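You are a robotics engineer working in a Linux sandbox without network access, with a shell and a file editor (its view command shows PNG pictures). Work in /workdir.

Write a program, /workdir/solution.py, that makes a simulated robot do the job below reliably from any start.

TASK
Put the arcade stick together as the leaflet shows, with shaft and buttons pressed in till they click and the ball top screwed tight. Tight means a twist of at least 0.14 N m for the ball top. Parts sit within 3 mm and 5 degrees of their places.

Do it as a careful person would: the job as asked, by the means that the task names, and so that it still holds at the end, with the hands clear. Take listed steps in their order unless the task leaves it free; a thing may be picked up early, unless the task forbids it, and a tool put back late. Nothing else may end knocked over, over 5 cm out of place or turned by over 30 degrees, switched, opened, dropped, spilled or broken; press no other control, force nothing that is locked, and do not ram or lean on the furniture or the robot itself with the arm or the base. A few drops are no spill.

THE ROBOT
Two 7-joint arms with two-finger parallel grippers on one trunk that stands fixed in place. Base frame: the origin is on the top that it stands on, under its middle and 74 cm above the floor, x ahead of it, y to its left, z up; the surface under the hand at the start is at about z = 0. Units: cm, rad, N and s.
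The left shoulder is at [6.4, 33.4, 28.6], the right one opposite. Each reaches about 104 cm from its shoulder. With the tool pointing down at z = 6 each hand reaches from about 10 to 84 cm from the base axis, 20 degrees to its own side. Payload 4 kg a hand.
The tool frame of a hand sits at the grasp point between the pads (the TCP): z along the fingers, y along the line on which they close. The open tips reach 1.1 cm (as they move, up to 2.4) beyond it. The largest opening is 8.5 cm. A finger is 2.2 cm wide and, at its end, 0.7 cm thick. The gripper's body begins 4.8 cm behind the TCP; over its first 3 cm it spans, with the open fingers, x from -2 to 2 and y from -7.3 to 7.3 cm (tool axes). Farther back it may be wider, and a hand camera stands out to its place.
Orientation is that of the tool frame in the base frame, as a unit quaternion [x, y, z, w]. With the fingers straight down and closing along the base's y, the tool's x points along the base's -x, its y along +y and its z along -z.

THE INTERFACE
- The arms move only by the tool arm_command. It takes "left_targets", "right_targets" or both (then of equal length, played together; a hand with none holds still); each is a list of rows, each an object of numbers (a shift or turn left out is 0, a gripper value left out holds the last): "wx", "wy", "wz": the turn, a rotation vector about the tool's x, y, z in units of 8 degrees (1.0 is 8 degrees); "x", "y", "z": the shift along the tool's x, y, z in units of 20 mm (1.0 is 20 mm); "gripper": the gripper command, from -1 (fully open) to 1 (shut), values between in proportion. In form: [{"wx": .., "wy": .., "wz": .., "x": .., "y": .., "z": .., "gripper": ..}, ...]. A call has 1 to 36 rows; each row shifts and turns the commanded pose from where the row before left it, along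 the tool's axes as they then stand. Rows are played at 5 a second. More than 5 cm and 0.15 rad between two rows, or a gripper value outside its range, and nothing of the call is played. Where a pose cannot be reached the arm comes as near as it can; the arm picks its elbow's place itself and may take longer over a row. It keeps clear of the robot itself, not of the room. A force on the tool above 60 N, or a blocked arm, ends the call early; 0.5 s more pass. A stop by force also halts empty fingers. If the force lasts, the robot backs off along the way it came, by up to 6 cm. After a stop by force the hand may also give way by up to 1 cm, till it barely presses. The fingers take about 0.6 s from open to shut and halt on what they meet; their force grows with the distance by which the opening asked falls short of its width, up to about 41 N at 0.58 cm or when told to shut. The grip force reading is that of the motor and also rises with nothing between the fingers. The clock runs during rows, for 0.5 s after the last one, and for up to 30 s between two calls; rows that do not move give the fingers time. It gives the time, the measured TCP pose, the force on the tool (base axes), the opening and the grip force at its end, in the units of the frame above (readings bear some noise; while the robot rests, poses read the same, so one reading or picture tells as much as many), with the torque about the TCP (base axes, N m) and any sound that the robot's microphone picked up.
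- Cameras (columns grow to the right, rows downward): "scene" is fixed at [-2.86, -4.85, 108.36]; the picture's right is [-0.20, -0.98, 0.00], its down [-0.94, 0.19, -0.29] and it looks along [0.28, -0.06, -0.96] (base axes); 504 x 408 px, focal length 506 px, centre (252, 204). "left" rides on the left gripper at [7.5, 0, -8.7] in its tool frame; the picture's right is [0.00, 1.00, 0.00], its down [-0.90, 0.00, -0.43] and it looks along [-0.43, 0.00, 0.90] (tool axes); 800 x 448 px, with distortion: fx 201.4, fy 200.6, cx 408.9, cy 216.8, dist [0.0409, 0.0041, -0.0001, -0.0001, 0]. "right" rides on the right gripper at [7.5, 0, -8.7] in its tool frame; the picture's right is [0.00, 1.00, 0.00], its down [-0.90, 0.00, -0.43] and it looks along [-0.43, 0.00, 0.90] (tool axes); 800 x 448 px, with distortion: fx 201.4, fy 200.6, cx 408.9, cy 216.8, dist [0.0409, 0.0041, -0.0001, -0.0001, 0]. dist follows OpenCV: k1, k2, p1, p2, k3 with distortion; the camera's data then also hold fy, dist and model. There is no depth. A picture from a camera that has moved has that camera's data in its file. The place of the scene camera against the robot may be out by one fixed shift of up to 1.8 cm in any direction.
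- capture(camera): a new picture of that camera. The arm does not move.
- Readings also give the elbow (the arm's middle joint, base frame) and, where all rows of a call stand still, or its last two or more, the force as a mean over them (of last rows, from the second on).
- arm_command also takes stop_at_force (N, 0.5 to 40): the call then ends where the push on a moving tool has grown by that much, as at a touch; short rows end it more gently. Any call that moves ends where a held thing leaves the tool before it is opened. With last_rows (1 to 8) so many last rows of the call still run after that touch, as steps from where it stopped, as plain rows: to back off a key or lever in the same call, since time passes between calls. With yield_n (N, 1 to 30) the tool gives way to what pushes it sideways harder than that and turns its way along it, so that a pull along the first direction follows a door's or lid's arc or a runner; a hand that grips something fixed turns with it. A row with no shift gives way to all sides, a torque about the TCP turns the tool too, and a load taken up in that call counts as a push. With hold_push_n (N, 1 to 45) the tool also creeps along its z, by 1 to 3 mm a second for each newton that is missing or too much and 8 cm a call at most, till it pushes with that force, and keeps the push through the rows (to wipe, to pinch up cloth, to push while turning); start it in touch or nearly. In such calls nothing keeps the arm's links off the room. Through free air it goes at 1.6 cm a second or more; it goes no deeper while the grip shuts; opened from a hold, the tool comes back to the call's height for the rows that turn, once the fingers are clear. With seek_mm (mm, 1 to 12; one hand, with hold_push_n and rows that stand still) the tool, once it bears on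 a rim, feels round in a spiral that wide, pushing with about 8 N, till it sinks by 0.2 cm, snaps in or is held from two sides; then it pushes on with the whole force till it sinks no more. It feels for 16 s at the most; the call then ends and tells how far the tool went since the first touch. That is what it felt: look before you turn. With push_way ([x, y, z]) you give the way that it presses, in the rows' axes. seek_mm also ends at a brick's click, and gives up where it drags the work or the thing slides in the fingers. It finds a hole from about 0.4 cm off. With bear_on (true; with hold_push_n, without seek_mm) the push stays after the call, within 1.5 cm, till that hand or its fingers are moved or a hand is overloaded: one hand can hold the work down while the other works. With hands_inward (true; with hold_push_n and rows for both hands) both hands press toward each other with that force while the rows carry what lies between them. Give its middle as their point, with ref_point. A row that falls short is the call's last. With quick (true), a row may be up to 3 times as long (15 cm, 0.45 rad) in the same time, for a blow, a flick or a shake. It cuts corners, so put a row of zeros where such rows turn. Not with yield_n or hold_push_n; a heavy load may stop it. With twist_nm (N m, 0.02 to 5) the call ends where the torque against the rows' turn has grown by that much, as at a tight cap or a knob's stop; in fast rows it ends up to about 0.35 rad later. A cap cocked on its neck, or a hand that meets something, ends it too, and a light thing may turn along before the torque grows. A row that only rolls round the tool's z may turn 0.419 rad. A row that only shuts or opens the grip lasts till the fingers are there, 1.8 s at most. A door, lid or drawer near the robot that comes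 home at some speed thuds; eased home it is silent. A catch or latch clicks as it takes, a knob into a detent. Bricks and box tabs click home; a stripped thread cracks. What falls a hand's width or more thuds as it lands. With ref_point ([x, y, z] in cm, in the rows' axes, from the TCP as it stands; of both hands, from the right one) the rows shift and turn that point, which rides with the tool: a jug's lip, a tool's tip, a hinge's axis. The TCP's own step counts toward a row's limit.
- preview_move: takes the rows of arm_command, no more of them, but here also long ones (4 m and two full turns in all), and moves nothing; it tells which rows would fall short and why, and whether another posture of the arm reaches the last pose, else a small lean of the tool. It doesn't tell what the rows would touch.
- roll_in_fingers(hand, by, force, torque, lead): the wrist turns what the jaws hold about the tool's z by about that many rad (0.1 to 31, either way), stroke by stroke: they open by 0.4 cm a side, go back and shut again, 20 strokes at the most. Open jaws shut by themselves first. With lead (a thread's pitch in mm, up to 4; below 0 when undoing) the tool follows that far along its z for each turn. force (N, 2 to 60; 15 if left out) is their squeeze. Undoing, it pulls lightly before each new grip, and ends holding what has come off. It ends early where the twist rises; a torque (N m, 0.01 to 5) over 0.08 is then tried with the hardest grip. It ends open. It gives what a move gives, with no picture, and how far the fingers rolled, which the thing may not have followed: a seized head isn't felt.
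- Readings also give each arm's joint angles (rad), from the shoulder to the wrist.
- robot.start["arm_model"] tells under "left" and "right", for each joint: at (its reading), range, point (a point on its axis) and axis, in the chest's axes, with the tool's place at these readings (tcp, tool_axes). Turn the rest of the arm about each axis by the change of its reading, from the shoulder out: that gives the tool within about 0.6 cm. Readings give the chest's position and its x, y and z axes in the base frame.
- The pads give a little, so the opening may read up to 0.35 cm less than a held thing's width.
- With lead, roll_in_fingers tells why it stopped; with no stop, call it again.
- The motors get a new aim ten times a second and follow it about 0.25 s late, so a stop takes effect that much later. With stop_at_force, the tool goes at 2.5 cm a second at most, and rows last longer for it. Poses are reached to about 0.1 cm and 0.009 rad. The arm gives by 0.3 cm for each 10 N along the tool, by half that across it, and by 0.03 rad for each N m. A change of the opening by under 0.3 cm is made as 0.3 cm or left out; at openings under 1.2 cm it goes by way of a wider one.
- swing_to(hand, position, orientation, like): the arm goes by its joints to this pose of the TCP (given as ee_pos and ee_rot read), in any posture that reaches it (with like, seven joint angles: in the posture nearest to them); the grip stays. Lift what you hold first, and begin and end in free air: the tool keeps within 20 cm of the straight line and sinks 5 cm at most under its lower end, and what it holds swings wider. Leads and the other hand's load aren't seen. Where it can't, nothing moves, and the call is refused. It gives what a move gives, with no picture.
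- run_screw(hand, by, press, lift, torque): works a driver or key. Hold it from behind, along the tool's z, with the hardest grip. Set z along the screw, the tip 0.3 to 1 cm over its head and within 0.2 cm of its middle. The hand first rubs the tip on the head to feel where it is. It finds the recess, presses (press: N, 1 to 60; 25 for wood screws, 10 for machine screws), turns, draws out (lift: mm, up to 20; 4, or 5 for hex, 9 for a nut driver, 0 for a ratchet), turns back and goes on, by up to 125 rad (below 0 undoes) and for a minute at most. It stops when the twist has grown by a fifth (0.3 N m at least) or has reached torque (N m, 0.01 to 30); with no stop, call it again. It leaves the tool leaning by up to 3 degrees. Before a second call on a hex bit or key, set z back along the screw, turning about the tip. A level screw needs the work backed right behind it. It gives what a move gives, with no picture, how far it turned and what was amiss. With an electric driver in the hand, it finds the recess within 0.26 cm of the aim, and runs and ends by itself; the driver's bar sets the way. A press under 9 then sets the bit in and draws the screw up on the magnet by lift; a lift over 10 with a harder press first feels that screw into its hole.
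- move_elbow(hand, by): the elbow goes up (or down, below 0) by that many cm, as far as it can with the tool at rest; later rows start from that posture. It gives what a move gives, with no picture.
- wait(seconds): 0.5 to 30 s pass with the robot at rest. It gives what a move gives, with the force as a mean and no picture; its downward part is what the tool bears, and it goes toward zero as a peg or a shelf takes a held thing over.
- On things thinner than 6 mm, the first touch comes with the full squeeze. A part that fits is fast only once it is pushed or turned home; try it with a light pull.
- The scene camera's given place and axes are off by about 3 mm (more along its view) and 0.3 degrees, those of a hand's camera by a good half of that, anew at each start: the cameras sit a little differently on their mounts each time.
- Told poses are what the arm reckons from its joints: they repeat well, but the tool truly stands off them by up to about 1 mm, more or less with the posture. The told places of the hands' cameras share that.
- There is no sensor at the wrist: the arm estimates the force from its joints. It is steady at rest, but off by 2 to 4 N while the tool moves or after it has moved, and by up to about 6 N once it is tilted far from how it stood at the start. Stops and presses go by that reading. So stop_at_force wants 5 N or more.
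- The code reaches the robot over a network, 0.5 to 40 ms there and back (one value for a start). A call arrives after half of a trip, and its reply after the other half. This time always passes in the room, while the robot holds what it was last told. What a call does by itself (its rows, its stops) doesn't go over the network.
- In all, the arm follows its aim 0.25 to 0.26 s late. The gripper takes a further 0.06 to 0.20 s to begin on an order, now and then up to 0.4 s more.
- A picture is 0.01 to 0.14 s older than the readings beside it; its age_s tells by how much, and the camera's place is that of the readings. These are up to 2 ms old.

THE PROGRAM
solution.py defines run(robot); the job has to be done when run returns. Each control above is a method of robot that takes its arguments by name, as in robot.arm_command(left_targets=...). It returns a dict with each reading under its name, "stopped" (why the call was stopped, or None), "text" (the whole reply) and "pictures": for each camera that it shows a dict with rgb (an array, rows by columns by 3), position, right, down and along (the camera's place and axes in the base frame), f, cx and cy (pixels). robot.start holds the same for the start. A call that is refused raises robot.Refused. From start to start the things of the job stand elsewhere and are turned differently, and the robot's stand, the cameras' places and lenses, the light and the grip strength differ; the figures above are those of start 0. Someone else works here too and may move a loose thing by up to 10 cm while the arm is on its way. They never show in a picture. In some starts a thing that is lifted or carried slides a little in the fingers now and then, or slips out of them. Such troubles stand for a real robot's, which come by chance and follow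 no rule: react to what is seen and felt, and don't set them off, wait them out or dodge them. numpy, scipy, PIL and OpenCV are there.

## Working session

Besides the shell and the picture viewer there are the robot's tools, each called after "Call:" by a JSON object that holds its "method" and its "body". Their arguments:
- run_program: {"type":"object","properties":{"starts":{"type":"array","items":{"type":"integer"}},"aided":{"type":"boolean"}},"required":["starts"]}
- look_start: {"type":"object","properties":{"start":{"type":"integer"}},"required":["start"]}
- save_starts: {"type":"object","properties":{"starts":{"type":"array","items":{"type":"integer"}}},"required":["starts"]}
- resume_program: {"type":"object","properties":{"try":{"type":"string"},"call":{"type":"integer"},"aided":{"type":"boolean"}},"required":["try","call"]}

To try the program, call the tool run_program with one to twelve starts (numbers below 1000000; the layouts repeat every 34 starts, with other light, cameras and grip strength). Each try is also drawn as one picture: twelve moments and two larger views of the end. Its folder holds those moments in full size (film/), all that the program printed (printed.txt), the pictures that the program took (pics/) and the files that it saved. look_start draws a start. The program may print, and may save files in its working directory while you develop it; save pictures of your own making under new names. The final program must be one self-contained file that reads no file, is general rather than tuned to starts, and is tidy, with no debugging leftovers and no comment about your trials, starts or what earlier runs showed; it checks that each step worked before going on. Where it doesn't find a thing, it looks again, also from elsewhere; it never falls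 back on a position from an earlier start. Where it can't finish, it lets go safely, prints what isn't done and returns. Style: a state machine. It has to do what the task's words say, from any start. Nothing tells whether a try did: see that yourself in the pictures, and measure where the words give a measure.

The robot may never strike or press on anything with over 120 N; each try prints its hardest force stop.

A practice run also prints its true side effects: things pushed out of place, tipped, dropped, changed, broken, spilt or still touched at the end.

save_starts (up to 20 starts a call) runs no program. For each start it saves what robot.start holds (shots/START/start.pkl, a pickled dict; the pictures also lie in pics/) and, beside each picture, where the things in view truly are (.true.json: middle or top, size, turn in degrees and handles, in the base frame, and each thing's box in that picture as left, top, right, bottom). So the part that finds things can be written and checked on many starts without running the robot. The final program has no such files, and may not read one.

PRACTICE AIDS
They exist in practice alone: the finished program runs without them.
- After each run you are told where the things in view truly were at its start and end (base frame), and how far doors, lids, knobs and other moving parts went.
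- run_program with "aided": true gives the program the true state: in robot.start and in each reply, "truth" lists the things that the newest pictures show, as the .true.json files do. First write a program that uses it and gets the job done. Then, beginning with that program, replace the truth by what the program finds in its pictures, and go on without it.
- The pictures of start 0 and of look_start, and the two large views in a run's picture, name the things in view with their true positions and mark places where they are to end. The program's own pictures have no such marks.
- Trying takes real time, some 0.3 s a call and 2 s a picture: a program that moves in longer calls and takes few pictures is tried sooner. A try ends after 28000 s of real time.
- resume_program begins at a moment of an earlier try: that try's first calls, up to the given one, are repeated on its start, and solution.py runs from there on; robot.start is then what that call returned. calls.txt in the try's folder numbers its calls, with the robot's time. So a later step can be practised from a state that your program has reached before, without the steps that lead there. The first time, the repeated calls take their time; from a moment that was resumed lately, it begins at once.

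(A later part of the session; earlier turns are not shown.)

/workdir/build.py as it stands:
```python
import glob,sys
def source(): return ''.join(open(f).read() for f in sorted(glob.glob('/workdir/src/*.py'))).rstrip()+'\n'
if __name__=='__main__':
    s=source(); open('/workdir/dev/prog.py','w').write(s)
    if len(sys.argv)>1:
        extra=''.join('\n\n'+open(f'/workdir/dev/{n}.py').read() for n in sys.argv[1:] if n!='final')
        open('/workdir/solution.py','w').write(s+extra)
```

```bash
cd /workdir; sed -i 's/^STOP_AFTER = .*/STOP_AFTER = 6/; s/^DROP = .*/DROP = 0.5/' dev/wrap.py; python build.py wrap; cd dev; timeout 200 python mock.py 0 19 20 2>&1 | tail -5; cat ../src/90_machine.py
```

```text
19 OK  14 t377 strain 0.99 cpu 24 [] 0sur 2set 
20 incomplete truth
# --------------------------------------------------------- the state machine

# Rounds of poses to look from, as (x, y, yaw in degrees) of the left and of the right hand.
SURVEYS = (
    (((47, 42, 90), (47, -42, -90)), ((34, 12, 90), (30, -44, -90)),
     ((16, 17, 60), (16, -20, -60)), ((30, 44, 90), (34, -14, -90))),
    (((50, 46, 140), (46, -52, -150)), ((46, 6, 100), (24, -50, -150)),
     ((22, 12, 130), (22, -16, -130)), ((24, 46, 150), (46, -16, -100))))
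# Sideways shifts, in the tool frame, for one try after another to put a part in.
NUDGES = np.array([(0, 0, 0), (0, 0, 0), (.12, 0, 0), (-.12, 0, 0), (0, .12, 0), (0, -.12, 0), (.25, 0, 0), (-.25, 0, 0)])
MOST_MISSES = 3     # after more, the part is set down and the panel is looked over


class State(Enum):
    """Each state is carried out by the method of its name, which gives the next one."""
    START = auto()
    SURVEY = auto()
    CHOOSE = auto()
    INSPECT = auto()
    AIM = auto()
    GRASP = auto()
    SET_DOWN = auto()
    CARRY = auto()
    ALIGN = auto()
    INSERT = auto()
    PRESS = auto()
    THREAD = auto()
    SCREW = auto()
    CHECK = auto()
    RECOVER = auto()
    LOST = auto()
    SEEK = auto()
    FINISH = auto()
    GIVE_UP = auto()
    DONE = auto()


class Assembly:
    """Takes the leaflet's steps one by one."""

    def __init__(self, robot):
        self.link = Link(robot)
        self.arms = {hand: Arm(self.link, hand) for hand in SHOULDERS}
        self.scene = Scene()
        self.arm = self.arms["left"]    # the arm at work; the other one rests
        self.part = None                # the part that is being fetched
        self.views = []                 # pictures of it
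        self.grip = None
        self.aim_at = None              # the pose that takes the held part into its place
        self.misses = 0                 # tries in vain to put the held part in
        self.surveys = cycle(SURVEYS)
        self.visits = Counter()         # of each state, within the present step

    def run(self):
        state = State.START
        while state is not State.DONE:
            state = self.enter(state)

    def enter(self, state):
        self.visits[state] += 1
        try:
            if self.visits[state] > (6 if state is State.SURVEY else 24):
                raise Stuck(f"too many tries to {state.name.lower()}")
            return getattr(self, state.name.lower())()
        except Blocked:
            self.arm.shunned.append(self.arm.goal)
            return State.RECOVER
        except Dropped:
            return State.LOST
        except (Stuck, self.link.robot.Refused) as reason:
            print(f"Stopping: {reason}")
            return State.DONE if state is State.GIVE_UP else State.GIVE_UP

    # ---- planning

    @property
    def step(self):
        return STEPS[len(self.scene.fitted)]

    def heights(self, hand=None, without=()):
        """The obstacles for a hand, with the other one at rest."""
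        hand = hand or self.arm.hand
        idle = self.arms["right" if hand == "left" else "left"]
        return Heights(self.scene, idle.home, without, self.arms[hand].shunned)

    def heights_at_entry(self, hand):
        """The obstacles for putting a part in. The lever stands between the fingers, so it is none."""
        return self.heights(hand, [self.part] + [step for step in STEPS if step.place == self.step.place])

    def plan_entry(self, hand, load, heights, now=None):
        """The pose that puts a held part in, or None if it sits too much askew for that."""
        pitch = slant(load.axis)
        if angle_between(load.axis, -UP) > np.radians(load.shape.slant + (0 if now is None else 3)):
            return None
        found = placing(hand, load, [self.scene.entry(self.step)], pitch, heights, now, 1.5 if load.shape is BALL else 2.7)
        return found if np.isfinite(found.cost) else None

    def plan_grip(self, part, hands):
        return next(filter(None, (self.best_grip(ways, hands) for ways in guises(part))), None)

    def best_grip(self, ways, hands):
        """The best grip from which a part can be put in; failing that, one from which it can be set down anew."""
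        best = []
        for hand in hands:
            heights, at_entry = self.heights(hand, [self.part]), self.heights_at_entry(hand)
            now, entries, options = self.arms[hand].pose, {}, []
            for grip in (grip for way in ways for grip in grips(hand, way, heights)):
                load = grip.part.in_tool(grip.pose)
                key = (load.shape, *np.round(np.r_[load.foot, load.axis], 2))
                if key not in entries:
                    entry = self.plan_entry(hand, load, at_entry)
                    left = askew(load.axis)
                    entries[key] = entry.cost if entry else 9 + 2 * abs(slant(load.axis)) + 9 * left + 6 * (left > 0.1)
                options.append(grip._replace(cost=grip.cost + entries[key] + 0.8 * (hand != self.arm.hand)))
            options = [grip._replace(cost=grip.cost + effort(hand, now, grip.pose))
                       for grip in sorted(options, key=lambda grip: grip.cost)[:150]]
            for grip in sorted(options, key=lambda grip: grip.cost)[:6]:
                if route(hand, now, raised(grip.pose, LOOK_HEIGHT), np.concatenate(hand_points(grip.opening)), heights):
                    best.append(grip)
                    break
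        return min(best, key=lambda grip: grip.cost, default=None)

    def plan_set_down(self, heights):
        """A pose that stands the held part on a free place, as upright as the hand can."""
        arm, spots = self.arm, self.scene.free_spots(heights)
        spots = spots[np.abs(np.linalg.norm(spots[:, :2] - SHOULDERS[arm.hand][:2], axis=1) - 38) < 18]
        spots, wanted = spots[::len(spots) // 50 + 1], slant(arm.load.axis)
        pitches = np.r_[PITCHES, np.clip(wanted, PITCHES[0], PITCHES[-1])]
        for pitch in sorted(pitches, key=lambda pitch: abs(wrap(pitch - wanted))) if len(spots) else ():
            axis = tool_axes(0, pitch) @ arm.load.axis
            found = placing(arm.hand, arm.load, spots + sag(arm.load.shape, axis) * UP, pitch, heights, arm.pose,
                            next_pitch=0 if axis[2] > 0.95 else -0.7 * np.sign(pitch))
            if np.isfinite(found.cost):
                return found.pose
        raise Stuck("there is no place to set the part down")

    # ---- looking

    def over_panel(self, twist, z):
        """A pose from which the hand at work sees the panel."""
        middle = self.scene.case.world((3, 0, 0))
        bearing = np.arctan2(*(middle - SHOULDERS[self.arm.hand])[1::-1])
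        return Pose(middle + z * UP, tool_axes(bearing + np.pi + twist * self.arm.side))

    def panel_views(self):
        """Pictures of the panel at three turns of the wrist."""
        heights, views = self.heights(), []
        for twist, z in ((-2.0, 21), (-0.9, max(14, heights.loose + 5)), (0.3, 18)):
            with suppress(Blocked):
                self.arm.travel(self.over_panel(twist, z), heights, 8.5)
            views.append(self.arm.look())
        return views

    def calibrate(self):
        """Learn how the camera sits on the hand."""
        arm, scene, views = self.arm, self.scene, self.panel_views()
        case, _, met = fit_case(views, scene.case, scene.fitted, (10, 6, 3))
        if met < 0.3:
            case = find_case(views, scene.fitted) or case
        case, mount, met = fit_case(views, case, scene.fitted, (4, 2.5, 1.5), arm.mount)
        if met > 0.6:
            scene.case, arm.mount, arm.calibrated = case, mount, True

    def refit_case(self, view, part):
        """Bring the case's place up to date from a picture in which a part may hide some of it."""
        scene = self.scene
        case, _, met = fit_case([view], scene.case, scene.fitted, (5, 3, 2, 1.5), blinds=[np.concatenate(part.rings())])
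        found = met > (0.65 if self.visits[State.ALIGN] < 2 else 0.4)
        if found:
            scene.case = case
        return found

    def note_new_parts(self, view):
        """Add the parts that a picture shows where none was known."""
        clear = view.clear & ~view.mask(self.scene.blinds(), 2)
        known = self.scene.parts
        known += [part for part in parts_in_view(view, clear, self.arm.ground, self.scene, known) if part.score > 0.4]

    def look_at_part(self):
        """Take another picture of the part. Tells whether it is still there, and is the one that is wanted."""
        scene, guess, wanted = self.scene, self.part, self.step.shape
        self.views = self.views[-1:] + [self.arm.look()]
        first = len(self.views) == 1
        scene.parts.remove(guess)
        near, reach = guess.middle, 1.5 if first else 0.6
        shapes = [wanted] if guess.on_panel else SHAPES_OF_COLOUR[guess.colour]
        part = (find_shaft(self.views, near, reach) if guess.in_holder
                else identify(self.views, near, guess.colour, shapes, scene.levels(near), reach))
        found = bool(part.score > 0.4)
        alike = first and {part.shape, wanted} == {LARGE, BALL}    # as they are from high above
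        part = replace(part, shape=wanted, axis=UP) if alike else replace(part, sure=found)
        if found and part.shape is wanted is BALL:
            part = part.turned_to(self.ball_axis(part))
        self.part = part
        scene.parts += [part] * found
        if first or not found:
            self.note_new_parts(self.views[-1])
        return found and part.shape is wanted

    def ball_axis(self, ball):
        """How the ball is turned. If that isn't known, it is taken to lie on its side, and so gets turned over."""
        hole = find_hole(self.views, ball)
        if hole is not None:
            self.scene.ball_axis = -hole
        if self.scene.ball_axis is not None:
            return self.scene.ball_axis
        return turn(0.8 * self.visits[State.SET_DOWN] * UP) @ unit((ball.foot - SHOULDERS[self.arm.hand]) * (1, 1, 0))

    # ---- moving

    def go_home(self, arm):
        if np.linalg.norm(arm.pose.p - arm.home.p) > 1:
            try:
                arm.travel(arm.home, self.heights(arm.hand))
            except Blocked:
                arm.swing_home()

    def work_with(self, hand):
        """Rest the other arm, and see to it that this one's camera is calibrated."""
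        self.arm = self.arms[hand]
        for arm in self.arms.values():
            if arm is not self.arm:
                self.go_home(arm)
        if not self.arm.calibrated:
            self.calibrate()

    def let_go(self):
        """Open, and go straight up till the tips are over the part."""
        part, self.arm.load = self.arm.load.in_base(self.arm.pose), None
        self.arm.set_gap(release_gap(part.shape))
        rise = self.arm.pose.p[2] - self.arm.aim.p[2] + part.shape.height - part.shape.grip + part.shape.bite + 0.8
        self.arm.move(raised(self.arm.aim, rise))
        return part

    def try_again(self):
        """Lift a part that hasn't gone in. If it touched early, it hangs that much lower or something is in the way."""
        arm, step = self.arm, self.step
        early = arm.load.in_base(arm.pose).foot[2] - step.mouth
        self.misses += 1
        if step in HOLES and early > (arm.load.pivot - tip_reach(arm.gap) * UP) @ arm.load.axis + 0.5:
            self.misses += MOST_MISSES
        elif step.mouth == PANEL and early > 0.1:
            arm.load = arm.load.lowered(early)
        arm.move(raised(arm.aim, 1.6 + max(-early, 0)))
        return State.SET_DOWN if self.misses > MOST_MISSES and step.shape is not SHAFT else State.ALIGN

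    def step_done(self):
        self.scene.fitted.append(self.step)
        self.visits.clear()
        self.link.clicks = 0
        for arm in self.arms.values():
            arm.shunned = []
        return State.CHOOSE if len(self.scene.fitted) < len(STEPS) else State.FINISH

    # ---- states

    def start(self):
        for arm in self.arms.values():
            arm.swing_home()
        return State.SURVEY

    def survey(self):
        """Look over the whole table with both hands."""
        arms, views = list(self.arms.values()), ([], [])
        for arm in arms:
            self.go_home(arm)
        for places in next(self.surveys):
            rows = {}
            for arm, (x, y, yaw) in zip(arms, places):
                goal = Pose(np.array([x, y, HOME_HEIGHT]), tool_axes(np.radians(yaw)))
                rows[arm.hand] = arm.rows([sweep(arm.hand, arm.aim, goal)], 4.5)
                rows[arm.hand][0]["gripper"] = -1.0
            self.link.play(rows)
            for arm, some in zip(arms, views):
                arm.reckon()
                some.append(arm.look())
        self.link.play({arm.hand: arm.rows([sweep(arm.hand, arm.aim, arm.home)], 4.5) for arm in arms})
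        for arm in arms:
            arm.reckon()
            if arm.swivelled(0.5):
                arm.swing_home()
        grounds = self.scene.survey(views)
        if grounds is None:
            return State.SURVEY
        for arm, ground in zip(arms, grounds):
            arm.ground = ground
        return State.CHOOSE

    def choose(self):
        """Pick out a part that may be the one for this step, and a hand that can take it."""
        step = self.step
        parts = [part for part in self.scene.parts if part.colour == step.colour and (part.shape is step.shape or not part.sure)]
        for part in sorted(parts, key=lambda part: (not part.on_panel, part.shape is not step.shape, part.score < 0.5)):
            part.shape, self.part, self.views = step.shape, part, []
            self.grip = self.plan_grip(part, SHOULDERS)
            if self.grip is None and not part.sure:
                self.grip = self.plan_grip(replace(part, foot=part.foot + 3 * UP), SHOULDERS)
            if self.grip is not None:
                self.work_with(self.grip.hand)
                return State.INSPECT
        return State.SEEK if self.visits[State.SURVEY] > 2 * self.visits[State.SEEK] + 1 else State.SURVEY

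    def inspect(self):
        """Look at the part from above."""
        self.arm.travel(raised(self.grip.pose, LOOK_HEIGHT), self.heights(), self.grip.opening, self.grip.pose)
        if not self.look_at_part():
            return State.CHOOSE
        self.grip = self.plan_grip(self.part, [self.arm.hand])
        return State.CHOOSE if self.grip is None else State.AIM

    def aim(self):
        """Come down till the tips are just over the part, and look again."""
        over = max(ring[:, 2].max() for ring in self.part.rings()) + 1.5
        lowest = carried(hand_points(self.grip.opening)[0], self.grip.pose)[:, 2].min()
        last = self.grip
        self.arm.travel(raised(last.pose, max(over, 4.5) - lowest), self.heights(), last.opening, last.pose)
        if not self.look_at_part():
            return State.CHOOSE
        self.grip = self.plan_grip(self.part, [self.arm.hand])
        if self.grip is None:
            return State.CHOOSE
        turned = turn_between(last.pose, self.grip.pose)
        return State.GRASP if turned < 0.2 and np.linalg.norm(last.pose.p - self.grip.pose.p) < 1.5 else State.AIM

    def grasp(self):
        """Go down round the part, shut, and check the width of what the fingers hold."""
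        arm, goal, shape = self.arm, self.grip.pose, self.grip.part.shape
        arm.move(raised(goal, arm.aim.p[2] - goal.p[2]), gap=self.grip.opening)
        if not arm.feel_to(goal.p[2], 8):
            raise Blocked
        arm.set_gap(0)
        if abs(arm.gap - shape.width) > shape.play:
            arm.set_gap(self.grip.opening)
            raise Blocked
        load = self.grip.part.in_tool(arm.pose)
        if shape is not BALL:
            load = load.turned_to(unit(load.axis * (1, 0, 1)))
        arm.load, self.misses = replace(load, foot=load.foot - load.pivot * (0, 1, 0)), 0
        self.scene.parts.remove(self.part)
        self.visits[State.SURVEY] = self.visits[State.SEEK] = 0
        if self.part.in_holder:
            arm.feel_to(goal.p[2] + 2.2, 15)
            if arm.gap < shape.width - 0.2:
                self.let_go()
                self.scene.parts.append(self.part)
                return State.CHOOSE
            self.scene.shaft_taken = True
        return State.CARRY

    def set_down(self):
        """Stand the part on the table, to take it anew."""
        arm, heights = self.arm, self.heights()
        goal = self.plan_set_down(heights)
        arm.travel(raised(goal, 1.5), heights, then=goal)
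        arm.feel_to(goal.p[2] - 0.05, 6, 0.3)
        part = replace(self.let_go(), sure=False, score=1.0)
        if part.shape is BALL and self.scene.ball_axis is not None:
            self.scene.ball_axis = UP if part.axis[2] > 0.85 else part.axis    # it rolls onto its flat
        self.scene.parts.insert(0, part)
        return State.SEEK if self.misses > MOST_MISSES else State.CHOOSE

    def carry(self):
        """Bring the part to just over its place."""
        arm, step, heights = self.arm, self.step, self.heights()
        arm.load = hanging(arm.load, arm.gap)
        found = self.plan_entry(arm.hand, arm.load, self.heights_at_entry(arm.hand), arm.pose)
        if found is None or step.shape is BALL and self.scene.ball_axis is not UP:
            return State.SET_DOWN
        self.aim_at = found.pose
        arm.travel(raised(found.pose, max(step.mouth, heights.loose) + 1.6 - step.entry), heights, then=found.pose)
        return State.ALIGN

    def align(self):
        """See how the part sits in the fingers and where the case is, and line the two up."""
        arm, scene = self.arm, self.scene
        if self.step.shape is SHAFT:    # its tip shows better against the plain panel than against the socket
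            aside = arm.aim.R[:, 1] * np.copysign(2, arm.aim.R[:, 1] @ (scene.case.world((0, 0, 0)) - arm.aim.p))
            arm.move(Pose(arm.aim.p + aside, arm.aim.R))
        view = arm.look()
        felt = self.misses and self.step.mouth == PANEL
        arm.load = find_load(view, hanging(arm.load, arm.gap), [0] if felt else span(0, 1.4, 0.1), self.misses > 0)
        if not self.refit_case(view, arm.load.in_base(view.tool)):
            arm.move(raised(arm.aim, max(24 - arm.aim.p[2], 0)))
            scene.case = find_case([arm.look()], scene.fitted) or scene.case
            return State.CARRY
        upright = angle_between(view.tool.R @ arm.load.axis, UP) < 0.03
        R = view.tool.R if upright else tool_axes(yaw_pitch(self.aim_at.R)[0], slant(arm.load.axis))
        nudge = NUDGES[self.misses % len(NUDGES)]
        last, self.aim_at = self.aim_at, Pose(scene.entry(self.step) - R @ (arm.load.foot + nudge), R)
        if np.linalg.norm((self.aim_at.p - last.p)[:2]) > 1.2 or angle_between(R[:, 2], last.R[:, 2]) > 0.06:
            return State.CARRY
        return State.INSERT

    def insert(self):
        """Lead the part in, gently at first, and feel whether it has gone far enough."""
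        arm, step = self.arm, self.step
        depth = self.aim_at.p[2]
        R = arm.aim.R if turn_between(arm.aim, self.aim_at) < 0.012 else self.aim_at.R
        above = Pose(self.aim_at.p + (step.mouth + 0.4 - step.entry) * UP, R)

        def caught():
            return arm.pose.p[2] - depth < step.caught - step.entry

        arm.move(Pose(above.p + max(arm.aim.p[2] - above.p[2], 0.3) * UP, R), 0.8)
        if arm.feel_to(above.p[2], 7):
            arm.settle(above, 0.12 if step in HOLES else 0.07)
            arm.feel_to(depth, 7, 0.25)
        if step.shape is not BALL and arm.pose.p[2] < above.p[2] - 0.15:
            if step.place == LEVER and not caught():
                arm.push(10, seek_mm=4)
            if not caught():
                arm.feel_to(depth, 14, 0.25)
        if not caught():
            return self.try_again()
        if step.shape is BALL:
            return State.THREAD
        if step.shape is SHAFT:
            arm.push(25)
        self.let_go()
        return State.CHECK if step.shape in (SLEEVE, COLLAR) else State.PRESS

    def press(self):
        """Push the part with the shut fingertips till it clicks, provided that it stands as high as it should."""
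        arm, step, R = self.arm, self.step, self.arm.aim.R
        if self.link.clicks:
            return self.step_done()
        top = self.scene.seated(step).foot + step.shape.height * UP
        edge = np.array([-1.1 * np.clip(R[2, 0] * 20, -1, 1), 0, tip_reach(0)])
        touch = Pose(top - R @ edge, R)
        arm.move(raised(touch, 2.2), gap=0)
        arm.feel_to(touch.p[2] + 0.2, 8)
        for force in (25, 35, 45):
            if not self.link.clicks and abs(arm.pose.p[2] - touch.p[2]) < 0.9:
                arm.push(force)
        proud = arm.pose.p[2] - touch.p[2]
        arm.move(raised(touch, 1.5 + max(proud, 0)))
        if self.link.clicks:
            return self.step_done()
        return State.CHECK if abs(proud) < 0.5 else State.SEEK

    def thread(self):
        """Start the ball top on its thread, and try it with a light pull before the fingers ever open."""
        arm = self.arm
        arm.push(6, roll=1.2)
        resting = arm.pose
        arm.move(Pose(resting.p, arm.aim.R), 0.3)
        fast = not arm.feel_to(resting.p[2] + 1.0, 6, 0.15)
        if fast:
            arm.move(Pose(resting.p, arm.aim.R), 0.3)
            return State.SCREW
        self.misses += 1
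        if self.misses % 3 == 0:
            self.scene.ball_axis = None
        return State.CARRY

    def screw(self):
        """Turn the ball top on till it stays tight under a second try."""
        arm, tight = self.arm, 0
        arm.load = None
        for _ in range(8):
            reply = self.link.call("roll_in_fingers", hand=arm.hand, by=20, force=20, torque=0.35, lead=1.0)
            tight = tight + 1 if "torque" in str(reply["stopped"]) else 0
            if tight == 2:
                break
        arm.reckon()
        arm.set_gap(5.5)
        arm.move(raised(arm.aim, 4))
        if tight < 2 and self.is_seated():
            raise Stuck("the ball top does not get tight")
        return State.CHECK

    def is_seated(self, proud=0.3):
        """Whether a picture from where the hand is shows this step's part in its place, or at most so much higher."""
        view = self.arm.look()
        self.refit_case(view, self.scene.seated(self.step))
        seated = self.scene.seated(self.step)
        seen = refine([view], seated, np.eye(3), SEATED, (4, 2.5, 1.5))
        return seen.score > 0.35 and -0.3 < seen.foot[2] - seated.foot[2] < proud

    def check(self):
        """See that the part sits in its place, if need be from several sides."""
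        arm = self.arm
        top = max(self.heights().loose, self.step.foot + self.step.shape.height)
        arm.move(raised(arm.aim, top + 3.5 - arm.aim.p[2]), gap=7)
        if self.is_seated():
            return self.step_done()
        for twist in (-1.5, -0.3, 0.9):
            pose = self.over_panel(twist, top + 5)
            with suppress(Blocked):
                arm.travel(Pose(self.scene.case.world((*self.step.place, top + 5)), pose.R), self.heights())
            if self.is_seated():
                return self.step_done()
        return State.SEEK

    def recover(self):
        """After a move that didn't get there, go straight up, untangle the arm if it recurs, and plan anew."""
        arm = self.arm
        arm.feel_to(max(arm.aim.p[2] + 1, 16), 30)
        if self.visits[State.RECOVER] % 3 == 0:
            arm.swing_home()
        return State.CHOOSE if arm.load is None else State.CARRY

    def lost(self):
        """The part has left the fingers: let it come to rest. From right over its place, it may have fallen in."""
        arm, step = self.arm, self.step
        off_place = np.linalg.norm((arm.load.in_base(arm.pose).foot - self.scene.entry(step))[:2])
        arm.load = None
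        self.link.call("wait", seconds=1.5)
        if off_place < 1 and step.shape is not BALL:
            arm.move(raised(arm.aim, 2), gap=7)
            if self.is_seated(0.8):
                return State.CHECK if step.shape in (SLEEVE, COLLAR) else State.PRESS
        return State.SEEK

    def seek(self):
        """Look whether this step's part lies astray on the panel; if not, look over the table."""
        arm, scene, step = self.arm, self.scene, self.step
        if step.shape is BALL:
            scene.ball_axis = None
        arm.feel_to(max(arm.aim.p[2] + 1, 16), 30)
        views = self.panel_views()
        scene.case = find_case(views, scene.fitted) or scene.case
        spots = [spot for view in views for spot in strays_in_view(view, scene, step)]
        sightings = [Part(step.shape, step.colour, spot.middle - step.shape.height / 2 * UP, UP, spot.weight) for spot in spots]
        strays = [part for part in merge_parts(sightings) if part.score > 0.6]
        scene.parts = strays + [part for part in scene.parts if not part.on_panel]
        return State.CHOOSE if strays else State.SURVEY

    def finish(self):
        for arm in self.arms.values():
            self.go_home(arm)
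        print("The arcade stick is put together.")
        return State.DONE

    def give_up(self):
        """Say what is left to do, set down what is held, and take the hands away."""
        print("Not done:", ", ".join(f"{step.colour} {step.shape.name}" for step in STEPS[len(self.scene.fitted):]))
        with suppress(Dropped, Blocked, Stuck):
            if self.arm.load is not None:
                self.set_down()
        for arm in self.arms.values():
            with suppress(Dropped):
                self.go_home(arm)
        return State.DONE


def run(robot):
    Assembly(robot).run()
```

Call:
{"method": "run_program", "body": {"starts": [19,20,21,22,24,25,26,27], "aided": true}}

```text
start 19: the program ran to its end; ended at 321 s after 235 calls; force stops 0; side effects: none; picture: runs/023_start19/film.png
truly, at the start (base frame, cm): shaft sleeve middle [47.4, -6.6, 1.9], turned -6.0 degrees; dust collar middle [31.1, 31.3, 0.6], turned 126.0 degrees; large arcade button middle [31.1, -40.7, 1.4], turned -80.0 degrees; large arcade button middle [42.0, -41.5, 1.4], turned -180.0 degrees; large arcade button middle [16.8, -56.2, 1.4], turned -72.0 degrees; large arcade button middle [20.9, -38.1, 1.4], turned 17.0 degrees; large arcade button middle [14.9, -22.6, 1.4], turned 146.0 degrees; large arcade button middle [46.1, -59.4, 1.4], turned 64.0 degrees; large arcade button middle [47.2, -35.4, 1.4], turned -172.0 degrees; large arcade button middle [31.4, -52.5, 1.4], turned -166.0 degrees; small arcade button middle [21.9, 4.7, 1.4], turned -94.0 degrees; small arcade button middle [18.5, 19.6, 1.4], turned 122.0 degrees; lever shaft middle [43.5, 20.4, 4.5], turned 95.0 degrees; ball top middle [30.7, 11.1, 1.7], turned 84.0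 degrees; leaflet middle [62.5, -11.3, 13.3], turned -92.0 degrees; arcade stick case middle [33.5, -13.6, 2.9], turned -90.0 degrees
truly, at the end (base frame, cm): shaft sleeve middle [47.4, -6.6, 1.9], turned -6.0 degrees; dust collar middle [31.1, 31.3, 0.6], turned 126.0 degrees; large arcade button middle [32.7, -12.4, 5.2], turned -18.0 degrees; large arcade button middle [42.0, -41.5, 1.4], turned -180.0 degrees; large arcade button middle [20.9, -38.1, 1.4], turned 17.0 degrees; large arcade button middle [34.1, -20.6, 5.2], turned 26.0 degrees; large arcade button middle [33.4, -24.7, 5.2], turned 79.0 degrees; large arcade button middle [47.2, -35.4, 1.4], turned -172.0 degrees; large arcade button middle [34.1, -16.5, 5.2], turned -146.0 degrees; small arcade button middle [40.3, -20.4, 5.2], turned -138.0 degrees; small arcade button middle [40.3, -24.4, 5.2], turned -18.0 degrees; lever shaft middle [43.5, 20.4, 4.5], turned 95.0 degrees; ball top middle [30.7, 11.1, 1.7], turned 84.0 degrees; arcade stick case middle [33.5, -13.6, 2.9], turned -90.0 degrees; leaflet middle [62.5, -11.3, 13.3], turned -92.0 degrees; peg board middle [41.0, 14.7, 1.3], turned -85.0 degrees
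fitted 6 sim 321 real 1196 0sur 1cho 1ins 1cho 1ins 1cho 1sur 1cho 1ins 1aim 1los 1see 1cho 1ins 1aim 1gra 1car 4rec 4car 4rec 4car 4rec 4car

start 20: the program ran to its end; ended at 384 s after 293 calls; force stops 0; side effects: none; picture: runs/023_start20/film.png
truly, at the start (base frame, cm): shaft sleeve middle [16.4, 17.7, 1.9], turned 26.0 degrees; dust collar middle [17.1, 36.1, 0.6], turned -101.0 degrees; large arcade button middle [37.3, -35.3, 1.4], turned -71.0 degrees; large arcade button middle [10.9, -22.8, 1.4], turned 53.0 degrees; large arcade button middle [28.1, -15.8, 1.4], turned 119.0 degrees; large arcade button middle [47.4, 4.0, 1.4], turned -69.0 degrees; large arcade button middle [15.9, -3.2, 1.4], turned 125.0 degrees; large arcade button middle [45.2, -14.2, 1.4], turned 14.0 degrees; large arcade button middle [15.4, 6.3, 1.4], turned -55.0 degrees; large arcade button middle [17.7, -14.1, 1.4], turned 6.0 degrees; small arcade button middle [51.0, 34.5, 1.4], turned -31.0 degrees; small arcade button middle [48.6, 20.8, 1.4], turned 123.0 degrees; lever shaft middle [41.0, 40.2, 4.5], turned 87.0 degrees; ball top middle [29.6, 54.4, 1.7], turned 99.0 degrees; leaflet middle [62.4, 6.4, 13.3], turned -90.0 degrees; arcade stick case middle [33.5, 6.4, 2.9], turned -90.0 degrees
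truly, at the end (base frame, cm): shaft sleeve middle [16.4, 17.7, 1.9], turned 26.0 degrees; dust collar middle [17.1, 36.1, 0.6], turned -101.0 degrees; large arcade button middle [10.9, -22.8, 1.4], turned 53.0 degrees; large arcade button middle [34.1, -0.6, 5.2], turned 117.0 degrees; large arcade button middle [33.4, -4.7, 5.2], turned -161.0 degrees; large arcade button middle [15.9, -3.2, 1.4], turned 125.0 degrees; large arcade button middle [38.6, -8.2, 7.2], turned 22.0 degrees; large arcade button middle [32.7, 7.6, 5.2], turned -72.0 degrees; large arcade button middle [34.1, 3.5, 5.2], turned 61.0 degrees; small arcade button middle [40.3, -0.4, 5.2], turned -72.0 degrees; small arcade button middle [40.3, -4.4, 5.2], turned -179.0 degrees; lever shaft middle [41.0, 40.2, 4.5], turned 87.0 degrees; ball top middle [29.6, 54.4, 1.7], turned 99.0 degrees; arcade stick case middle [33.5, 6.4, 2.9], turned -90.0 degrees; leaflet middle [62.4, 6.4, 13.3], turned -90.0 degrees; peg board middle [37.7, 34.9, 1.3], turned -93.0 degrees
fitted 6 sim 384 real 1405 0sur 3los 3see 3cho 3ins 3aim 3aim 3gra 3rec 3cho 3ins 3aim 3aim 3gra 3car 4los 4see 4sur 4cho 4ins 4aim 4gra 4car 5los 5see 5sur 5cho 5ins 5aim 5gra 5car

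start 21: the program ran to its end; ended at 325 s after 236 calls; force stops 0; side effects: none; picture: runs/023_start21/film.png
truly, at the start (base frame, cm): shaft sleeve middle [25.7, 36.4, 1.9], turned 97.0 degrees; dust collar middle [55.4, 42.6, 0.6], turned -8.0 degrees; large arcade button middle [43.1, -27.7, 1.4], turned -9.0 degrees; large arcade button middle [34.3, -28.4, 1.4], turned -86.0 degrees; large arcade button middle [41.5, -15.6, 1.4], turned -125.0 degrees; large arcade button middle [21.4, -38.7, 1.4], turned 84.0 degrees; large arcade button middle [39.5, -36.7, 1.4], turned 61.0 degrees; large arcade button middle [47.6, -4.5, 1.4], turned 87.0 degrees; large arcade button middle [19.6, -14.9, 1.4], turned -33.0 degrees; large arcade button middle [21.4, -30.7, 1.4], turned -146.0 degrees; small arcade button middle [16.6, 14.6, 1.4], turned 4.0 degrees; small arcade button middle [25.8, 44.5, 1.4], turned -25.0 degrees; lever shaft middle [41.0, 38.3, 4.5], turned 76.0 degrees; ball top middle [34.6, 41.7, 2.7], turned -115.0 degrees; leaflet middle [62.3, 1.9, 13.3], turned -93.0 degrees; arcade stick case middle [33.5, 6.4, 2.9], turned -90.0 degrees
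truly, at the end (base frame, cm): shaft sleeve middle [25.7, 36.4, 1.9], turned 97.0 degrees; dust collar middle [55.4, 42.6, 0.6], turned -8.0 degrees; large arcade button middle [43.1, -27.7, 1.4], turned -9.0 degrees; large arcade button middle [34.1, 3.5, 5.2], turned -72.0 degrees; large arcade button middle [34.1, -0.6, 5.2], turned -127.0 degrees; large arcade button middle [21.4, -38.7, 1.4], turned 84.0 degrees; large arcade button middle [39.5, -36.7, 1.4], turned 61.0 degrees; large arcade button middle [33.4, -4.7, 5.2], turned 161.0 degrees; large arcade button middle [32.7, 7.6, 5.2], turned -4.0 degrees; large arcade button middle [21.4, -30.7, 1.4], turned -146.0 degrees; small arcade button middle [40.3, -0.4, 5.2], turned -22.0 degrees; small arcade button middle [40.3, -4.4, 5.2], turned 153.0 degrees; lever shaft middle [41.0, 38.3, 4.5], turned 76.0 degrees; arcade stick case middle [33.5, 6.4, 2.9], turned -90.0 degrees; leaflet middle [62.3, 1.9, 13.3], turned -93.0 degrees; peg board middle [36.7, 33.7, 1.3], turned -104.0 degrees
fitted 6 sim 325 real 1246 0sur 1set 1los 1see 1sur 1set 1set

start 22: the program ran to its end; ended at 336 s after 261 calls; force stops 0; side effects: none; picture: runs/023_start22/film.png
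truly, at the start (base frame, cm): shaft sleeve middle [5.5, 22.5, 1.9], turned -2.0 degrees; dust collar middle [37.8, -0.7, 0.6], turned 68.0 degrees; large arcade button middle [12.9, -50.4, 1.4], turned -131.0 degrees; large arcade button middle [28.5, -23.5, 1.4], turned -116.0 degrees; large arcade button middle [19.1, -30.8, 1.4], turned -116.0 degrees; large arcade button middle [32.2, -32.1, 1.4], turned -131.0 degrees; large arcade button middle [25.6, -38.3, 1.4], turned 33.0 degrees; large arcade button middle [-2.6, -24.6, 1.4], turned -42.0 degrees; large arcade button middle [35.5, -22.4, 1.4], turned -113.0 degrees; large arcade button middle [41.8, -31.7, 1.4], turned -81.0 degrees; small arcade button middle [8.6, -3.9, 1.4], turned -15.0 degrees; small arcade button middle [38.9, 18.5, 1.4], turned -173.0 degrees; lever shaft middle [30.8, 31.4, 4.5], turned 99.0 degrees; ball top middle [-0.9, 19.8, 1.7], turned -79.0 degrees; leaflet middle [52.4, -3.6, 13.3], turned -90.0 degrees; arcade stick case middle [23.5, -3.6, 2.9], turned -90.0 degrees
truly, at the end (base frame, cm): shaft sleeve middle [5.5, 22.5, 1.9], turned -2.0 degrees; dust collar middle [37.8, -0.7, 0.6], turned 68.0 degrees; large arcade button middle [22.7, -2.4, 5.2], turned -33.0 degrees; large arcade button middle [24.1, -6.5, 5.2], turned -106.0 degrees; large arcade button middle [23.4, -14.7, 5.2], turned -88.0 degrees; large arcade button middle [24.1, -10.6, 5.2], turned 154.0 degrees; large arcade button middle [-2.6, -24.6, 1.4], turned -42.0 degrees; large arcade button middle [35.7, -46.8, 1.9], turned 156.0 degrees; large arcade button middle [43.3, -32.6, 1.4], turned -64.0 degrees; small arcade button middle [30.3, -10.4, 5.2], turned 5.0 degrees; small arcade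 button middle [30.3, -14.4, 5.2], turned 79.0 degrees; lever shaft middle [30.8, 31.4, 4.5], turned 99.0 degrees; ball top middle [-0.9, 19.8, 1.7], turned -79.0 degrees; arcade stick case middle [23.5, -3.6, 2.9], turned -90.0 degrees; leaflet middle [52.4, -3.6, 13.3], turned -90.0 degrees; peg board middle [28.7, 25.5, 1.3], turned -81.0 degrees
fitted 6 sim 336 real 1243 0sur 2los 2see 2sur 2cho 2ins 2aim 2cho 2ins 2aim 2gra 2car 2set 2cho 2ins 2cho 2ins 2aim 2gra 2car 4los 4see 4cho 4ins 4aim 4gra 4car

start 24: the program ran to its end; ended at 539 s after 396 calls; force stops 0; side effects: none; picture: runs/023_start24/film.png
truly, at the start (base frame, cm): dust collar middle [7.9, 7.3, 0.6], turned 179.0 degrees; large arcade button middle [14.5, -19.4, 1.4], turned -148.0 degrees; large arcade button middle [24.2, -29.4, 1.4], turned 4.0 degrees; large arcade button middle [33.8, -32.7, 1.4], turned -101.0 degrees; large arcade button middle [15.9, -50.3, 1.4], turned -44.0 degrees; large arcade button middle [20.9, -39.2, 1.4], turned -129.0 degrees; large arcade button middle [50.2, -37.7, 1.4], turned -4.0 degrees; large arcade button middle [29.1, -45.4, 1.4], turned 175.0 degrees; small arcade button middle [13.7, 16.7, 1.4], turned 88.0 degrees; small arcade button middle [40.8, 20.4, 1.4], turned 123.0 degrees; lever shaft middle [32.0, 29.2, 4.5], turned 101.0 degrees; ball top middle [42.9, -4.6, 1.7], turned 30.0 degrees; leaflet middle [57.4, -8.6, 13.3], turned -90.0 degrees; arcade stick case middle [28.5, -8.6, 2.9], turned -90.0 degrees; sand timer middle [28.0, -93.0, 3.5], turned 90.0 degrees
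truly, at the end (base frame, cm): shaft sleeve middle [14.4, 9.5, 1.9], turned 96.0 degrees; dust collar middle [7.9, 7.3, 0.6], turned 179.0 degrees; large arcade button middle [27.7, -7.4, 5.2], turned -131.0 degrees; large arcade button middle [23.6, -30.1, 1.4], turned 3.0 degrees; large arcade button middle [33.8, -32.7, 1.4], turned -101.0 degrees; large arcade button middle [15.9, -50.3, 1.4], turned -44.0 degrees; large arcade button middle [20.9, -39.2, 1.4], turned -129.0 degrees; large arcade button middle [50.2, -37.7, 1.4], turned -4.0 degrees; large arcade button middle [4.6, -42.9, 1.4], turned -55.0 degrees; large arcade button middle [19.9, -28.7, 1.4], turned 90.0 degrees; small arcade button middle [35.3, -15.4, 5.2], turned -12.0 degrees; small arcade button middle [35.3, -19.4, 5.2], turned 94.0 degrees; lever shaft middle [32.0, 29.2, 4.5], turned 101.0 degrees; ball top middle [16.8, 17.5, 1.7], turned -48.0 degrees; peg board middle [30.1, 23.2, 1.3], turned -79.0 degrees; leaflet middle [57.4, -8.6, 13.3], turned -90.0 degrees
Stopping: too many tries to survey
Not done: yellow large button, green large button, blue large button, green large button, blue large button, red large button, yellow large button, metal shaft, black sleeve, black dust collar, red ball top
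fitted 3 sim 539 real 1989 0sur 0los 0see 0sur 0cho 0ins 0aim 0gra 0car 0see 0cho 0ins 0aim 0gra 0car 0ali 0ins 0pre 2see 2cho 2ins 2aim 2aim 2gra 2car 2los 2pre 2see 2cho 2ins 2aim 2aim 2aim 2gra 2car 2set 2cho 2ins 2aim 2gra 2car 2pre 3los 3see 3sur 3cho 3sur 3cho 3sur 3cho 3sur 3cho 3see 3sur 3cho 3sur 3cho 3see 3sur 3giv

start 25: the program ran to its end; ended at 304 s after 221 calls; force stops 0; side effects: none; picture: runs/023_start25/film.png
truly, at the start (base frame, cm): shaft sleeve middle [42.3, 15.7, 1.9], turned 26.0 degrees; dust collar middle [24.5, 23.0, 1.6], turned 64.0 degrees; large arcade button middle [5.5, -20.6, 1.4], turned 92.0 degrees; large arcade button middle [48.9, -15.8, 1.4], turned 21.0 degrees; large arcade button middle [47.0, -24.4, 1.4], turned -39.0 degrees; large arcade button middle [19.8, -22.0, 1.4], turned 84.0 degrees; large arcade button middle [54.5, -37.4, 1.4], turned 5.0 degrees; large arcade button middle [25.6, -43.5, 1.4], turned 172.0 degrees; large arcade button middle [23.4, -29.6, 1.4], turned -59.0 degrees; large arcade button middle [39.9, -35.6, 1.4], turned -179.0 degrees; small arcade button middle [42.4, 24.1, 1.4], turned 75.0 degrees; small arcade button middle [33.5, 38.8, 1.4], turned -116.0 degrees; lever shaft middle [32.5, 30.8, 4.5], turned 86.0 degrees; ball top middle [47.4, 9.1, 1.7], turned 75.0 degrees; arcade stick case middle [33.5, -3.6, 2.9], turned -90.0 degrees; leaflet middle [62.7, -9.0, 13.3], turned -89.0 degrees
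truly, at the end (base frame, cm): shaft sleeve middle [41.3, 16.1, 1.9], turned 31.0 degrees; dust collar middle [24.5, 23.0, 1.6], turned 64.0 degrees; large arcade button middle [5.5, -20.6, 1.4], turned 92.0 degrees; large arcade button middle [48.9, -15.8, 1.4], turned 21.0 degrees; large arcade button middle [47.0, -24.4, 1.4], turned -39.0 degrees; large arcade button middle [19.8, -22.0, 1.4], turned 84.0 degrees; large arcade button middle [54.5, -37.4, 1.4], turned 5.0 degrees; large arcade button middle [25.6, -43.5, 1.4], turned 172.0 degrees; large arcade button middle [23.4, -29.6, 1.4], turned -59.0 degrees; large arcade button middle [39.9, -35.6, 1.4], turned -179.0 degrees; small arcade button middle [33.3, 13.1, 1.3], turned -148.0 degrees; small arcade button middle [33.5, 38.8, 1.4], turned -116.0 degrees; lever shaft middle [32.5, 30.8, 4.5], turned 86.0 degrees; ball top middle [48.0, 8.4, 1.7], turned 69.0 degrees; peg board middle [29.1, 25.5, 1.3], turned -94.0 degrees; leaflet middle [62.7, -9.0, 13.3], turned -89.0 degrees
Stopping: too many tries to survey
Not done: white small button, black small button, red large button, yellow large button, green large button, blue large button, green large button, blue large button, red large button, yellow large button, metal shaft, black sleeve, black dust collar, red ball top
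fitted 0 sim 304 real 1063 0sur 0los 0see 0cho 0ins 0aim 0cho 0sur 0cho 0ins 0aim 0cho 0sur 0cho 0ins 0cho 0sur 0cho 0ins 0cho 0sur 0cho 0ins 0cho 0see 0cho 0ins 0cho 0ins 0aim 0cho 0sur 0cho 0ins 0cho 0sur 0cho 0ins 0cho 0see 0cho 0ins 0aim 0cho 0ins 0aim 0aim 0cho 0sur 0giv

start 26: the program ran to its end; ended at 280 s after 216 calls; force stops 0; side effects: none; picture: runs/023_start26/film.png
truly, at the start (base frame, cm): shaft sleeve middle [14.1, 19.7, 1.9], turned -155.0 degrees; dust collar middle [21.9, 41.4, 0.6], turned -27.0 degrees; large arcade button middle [13.2, -22.3, 1.4], turned -7.0 degrees; large arcade button middle [21.0, -31.6, 1.4], turned 118.0 degrees; large arcade button middle [40.6, -29.0, 1.4], turned -127.0 degrees; large arcade button middle [9.1, -3.9, 1.4], turned 73.0 degrees; large arcade button middle [34.9, -18.0, 1.4], turned 128.0 degrees; large arcade button middle [8.5, -13.1, 1.4], turned -17.0 degrees; large arcade button middle [32.8, -31.7, 1.4], turned 125.0 degrees; large arcade button middle [32.9, -40.3, 1.4], turned -120.0 degrees; small arcade button middle [6.4, 24.9, 1.4], turned 50.0 degrees; small arcade button middle [32.8, 40.4, 1.4], turned -113.0 degrees; lever shaft middle [31.8, 33.4, 4.5], turned 100.0 degrees; ball top middle [40.6, 29.0, 1.7], turned -16.0 degrees; leaflet middle [54.2, 1.3, 13.3], turned -88.0 degrees; arcade stick case middle [28.5, 1.4, 2.9], turned -90.0 degrees
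truly, at the end (base frame, cm): shaft sleeve middle [14.1, 19.7, 1.9], turned -155.0 degrees; dust collar middle [21.9, 41.4, 0.6], turned -27.0 degrees; large arcade button middle [13.2, -22.3, 1.4], turned -7.0 degrees; large arcade button middle [21.0, -31.6, 1.4], turned 118.0 degrees; large arcade button middle [29.1, -5.6, 5.2], turned -79.0 degrees; large arcade button middle [9.1, -3.9, 1.4], turned 73.0 degrees; large arcade button middle [34.9, -18.0, 1.4], turned 128.0 degrees; large arcade button middle [28.4, -9.7, 5.2], turned 72.0 degrees; large arcade button middle [27.7, 2.6, 5.2], turned -171.0 degrees; large arcade button middle [29.1, -1.5, 5.2], turned -45.0 degrees; small arcade button middle [35.3, -5.4, 5.2], turned 4.0 degrees; small arcade button middle [35.3, -9.4, 5.2], turned -143.0 degrees; lever shaft middle [31.8, 33.4, 4.5], turned 100.0 degrees; ball top middle [40.6, 29.0, 1.7], turned -16.0 degrees; arcade stick case middle [28.5, 1.4, 2.9], turned -90.0 degrees; leaflet middle [54.2, 1.3, 13.3], turned -88.0 degrees
fitted 6 sim 280 real 1138 0sur 0set 0los 0see 0cho 0ins 0aim 0gra 0car 2cho 2ins 2aim

start 27: the program ran to its end; ended at 510 s after 373 calls; force stops 0; side effects: none; picture: runs/023_start27/film.png
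truly, at the start (base frame, cm): shaft sleeve middle [31.3, 6.8, 1.9], turned -124.0 degrees; dust collar middle [36.3, 12.5, 1.6], turned 9.0 degrees; large arcade button middle [39.4, -32.9, 1.4], turned 159.0 degrees; large arcade button middle [17.0, -27.2, 1.4], turned 46.0 degrees; large arcade button middle [21.7, -37.0, 1.4], turned -152.0 degrees; large arcade button middle [13.9, -11.2, 1.4], turned -8.0 degrees; large arcade button middle [32.1, -33.7, 1.4], turned 114.0 degrees; large arcade button middle [47.6, -36.2, 1.4], turned -55.0 degrees; large arcade button middle [52.4, -45.1, 1.4], turned -97.0 degrees; large arcade button middle [40.8, -40.8, 1.4], turned -65.0 degrees; small arcade button middle [18.3, 18.5, 1.4], turned -74.0 degrees; small arcade button middle [26.6, 5.3, 1.4], turned 72.0 degrees; lever shaft middle [44.5, 22.8, 4.5], turned 86.0 degrees; ball top middle [17.9, 8.2, 1.7], turned -132.0 degrees; leaflet middle [60.3, -9.7, 13.3], turned -85.0 degrees; peg board middle [41.1, 17.5, 1.3], turned -94.0 degrees
truly, at the end (base frame, cm): shaft sleeve middle [31.3, 6.8, 1.9], turned -124.0 degrees; dust collar middle [36.3, 12.5, 1.6], turned 9.0 degrees; large arcade button middle [47.5, -30.9, 1.4], turned 168.0 degrees; large arcade button middle [42.5, -43.2, 1.4], turned 174.0 degrees; large arcade button middle [34.1, -20.6, 5.2], turned -57.0 degrees; large arcade button middle [13.9, -11.2, 1.4], turned -8.0 degrees; large arcade button middle [32.1, -33.7, 1.4], turned 114.0 degrees; large arcade button middle [33.4, -24.7, 5.2], turned -41.0 degrees; large arcade button middle [32.7, -12.4, 5.2], turned -48.0 degrees; large arcade button middle [34.1, -16.5, 5.2], turned -56.0 degrees; small arcade button middle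 [40.3, -20.4, 5.2], turned -140.0 degrees; small arcade button middle [40.3, -24.4, 5.2], turned 79.0 degrees; lever shaft middle [44.5, 22.8, 4.5], turned 86.0 degrees; ball top middle [17.9, 8.2, 1.7], turned -132.0 degrees; arcade stick case middle [33.5, -13.6, 2.9], turned -90.0 degrees; leaflet middle [60.3, -9.7, 13.3], turned -85.0 degrees
fitted 6 sim 510 real 1883 0sur 1los 1see 1cho 1ins 1aim 1gra 1rec 1cho 1ins 1aim 1cho 1ins 1cho 1ins 1cho 1sur 1cho 1ins 1cho 1ins 1cho 1sur 1cho 1ins 1cho 1ins 1cho 1sur 1cho 1ins 1cho 1ins 1cho 1sur 1cho 1ins 1cho 1ins 1cho 1see 1cho 1ins 1aim 1gra 1car 2cho 2ins 2aim 3set 3los 3see 3sur 4set
```

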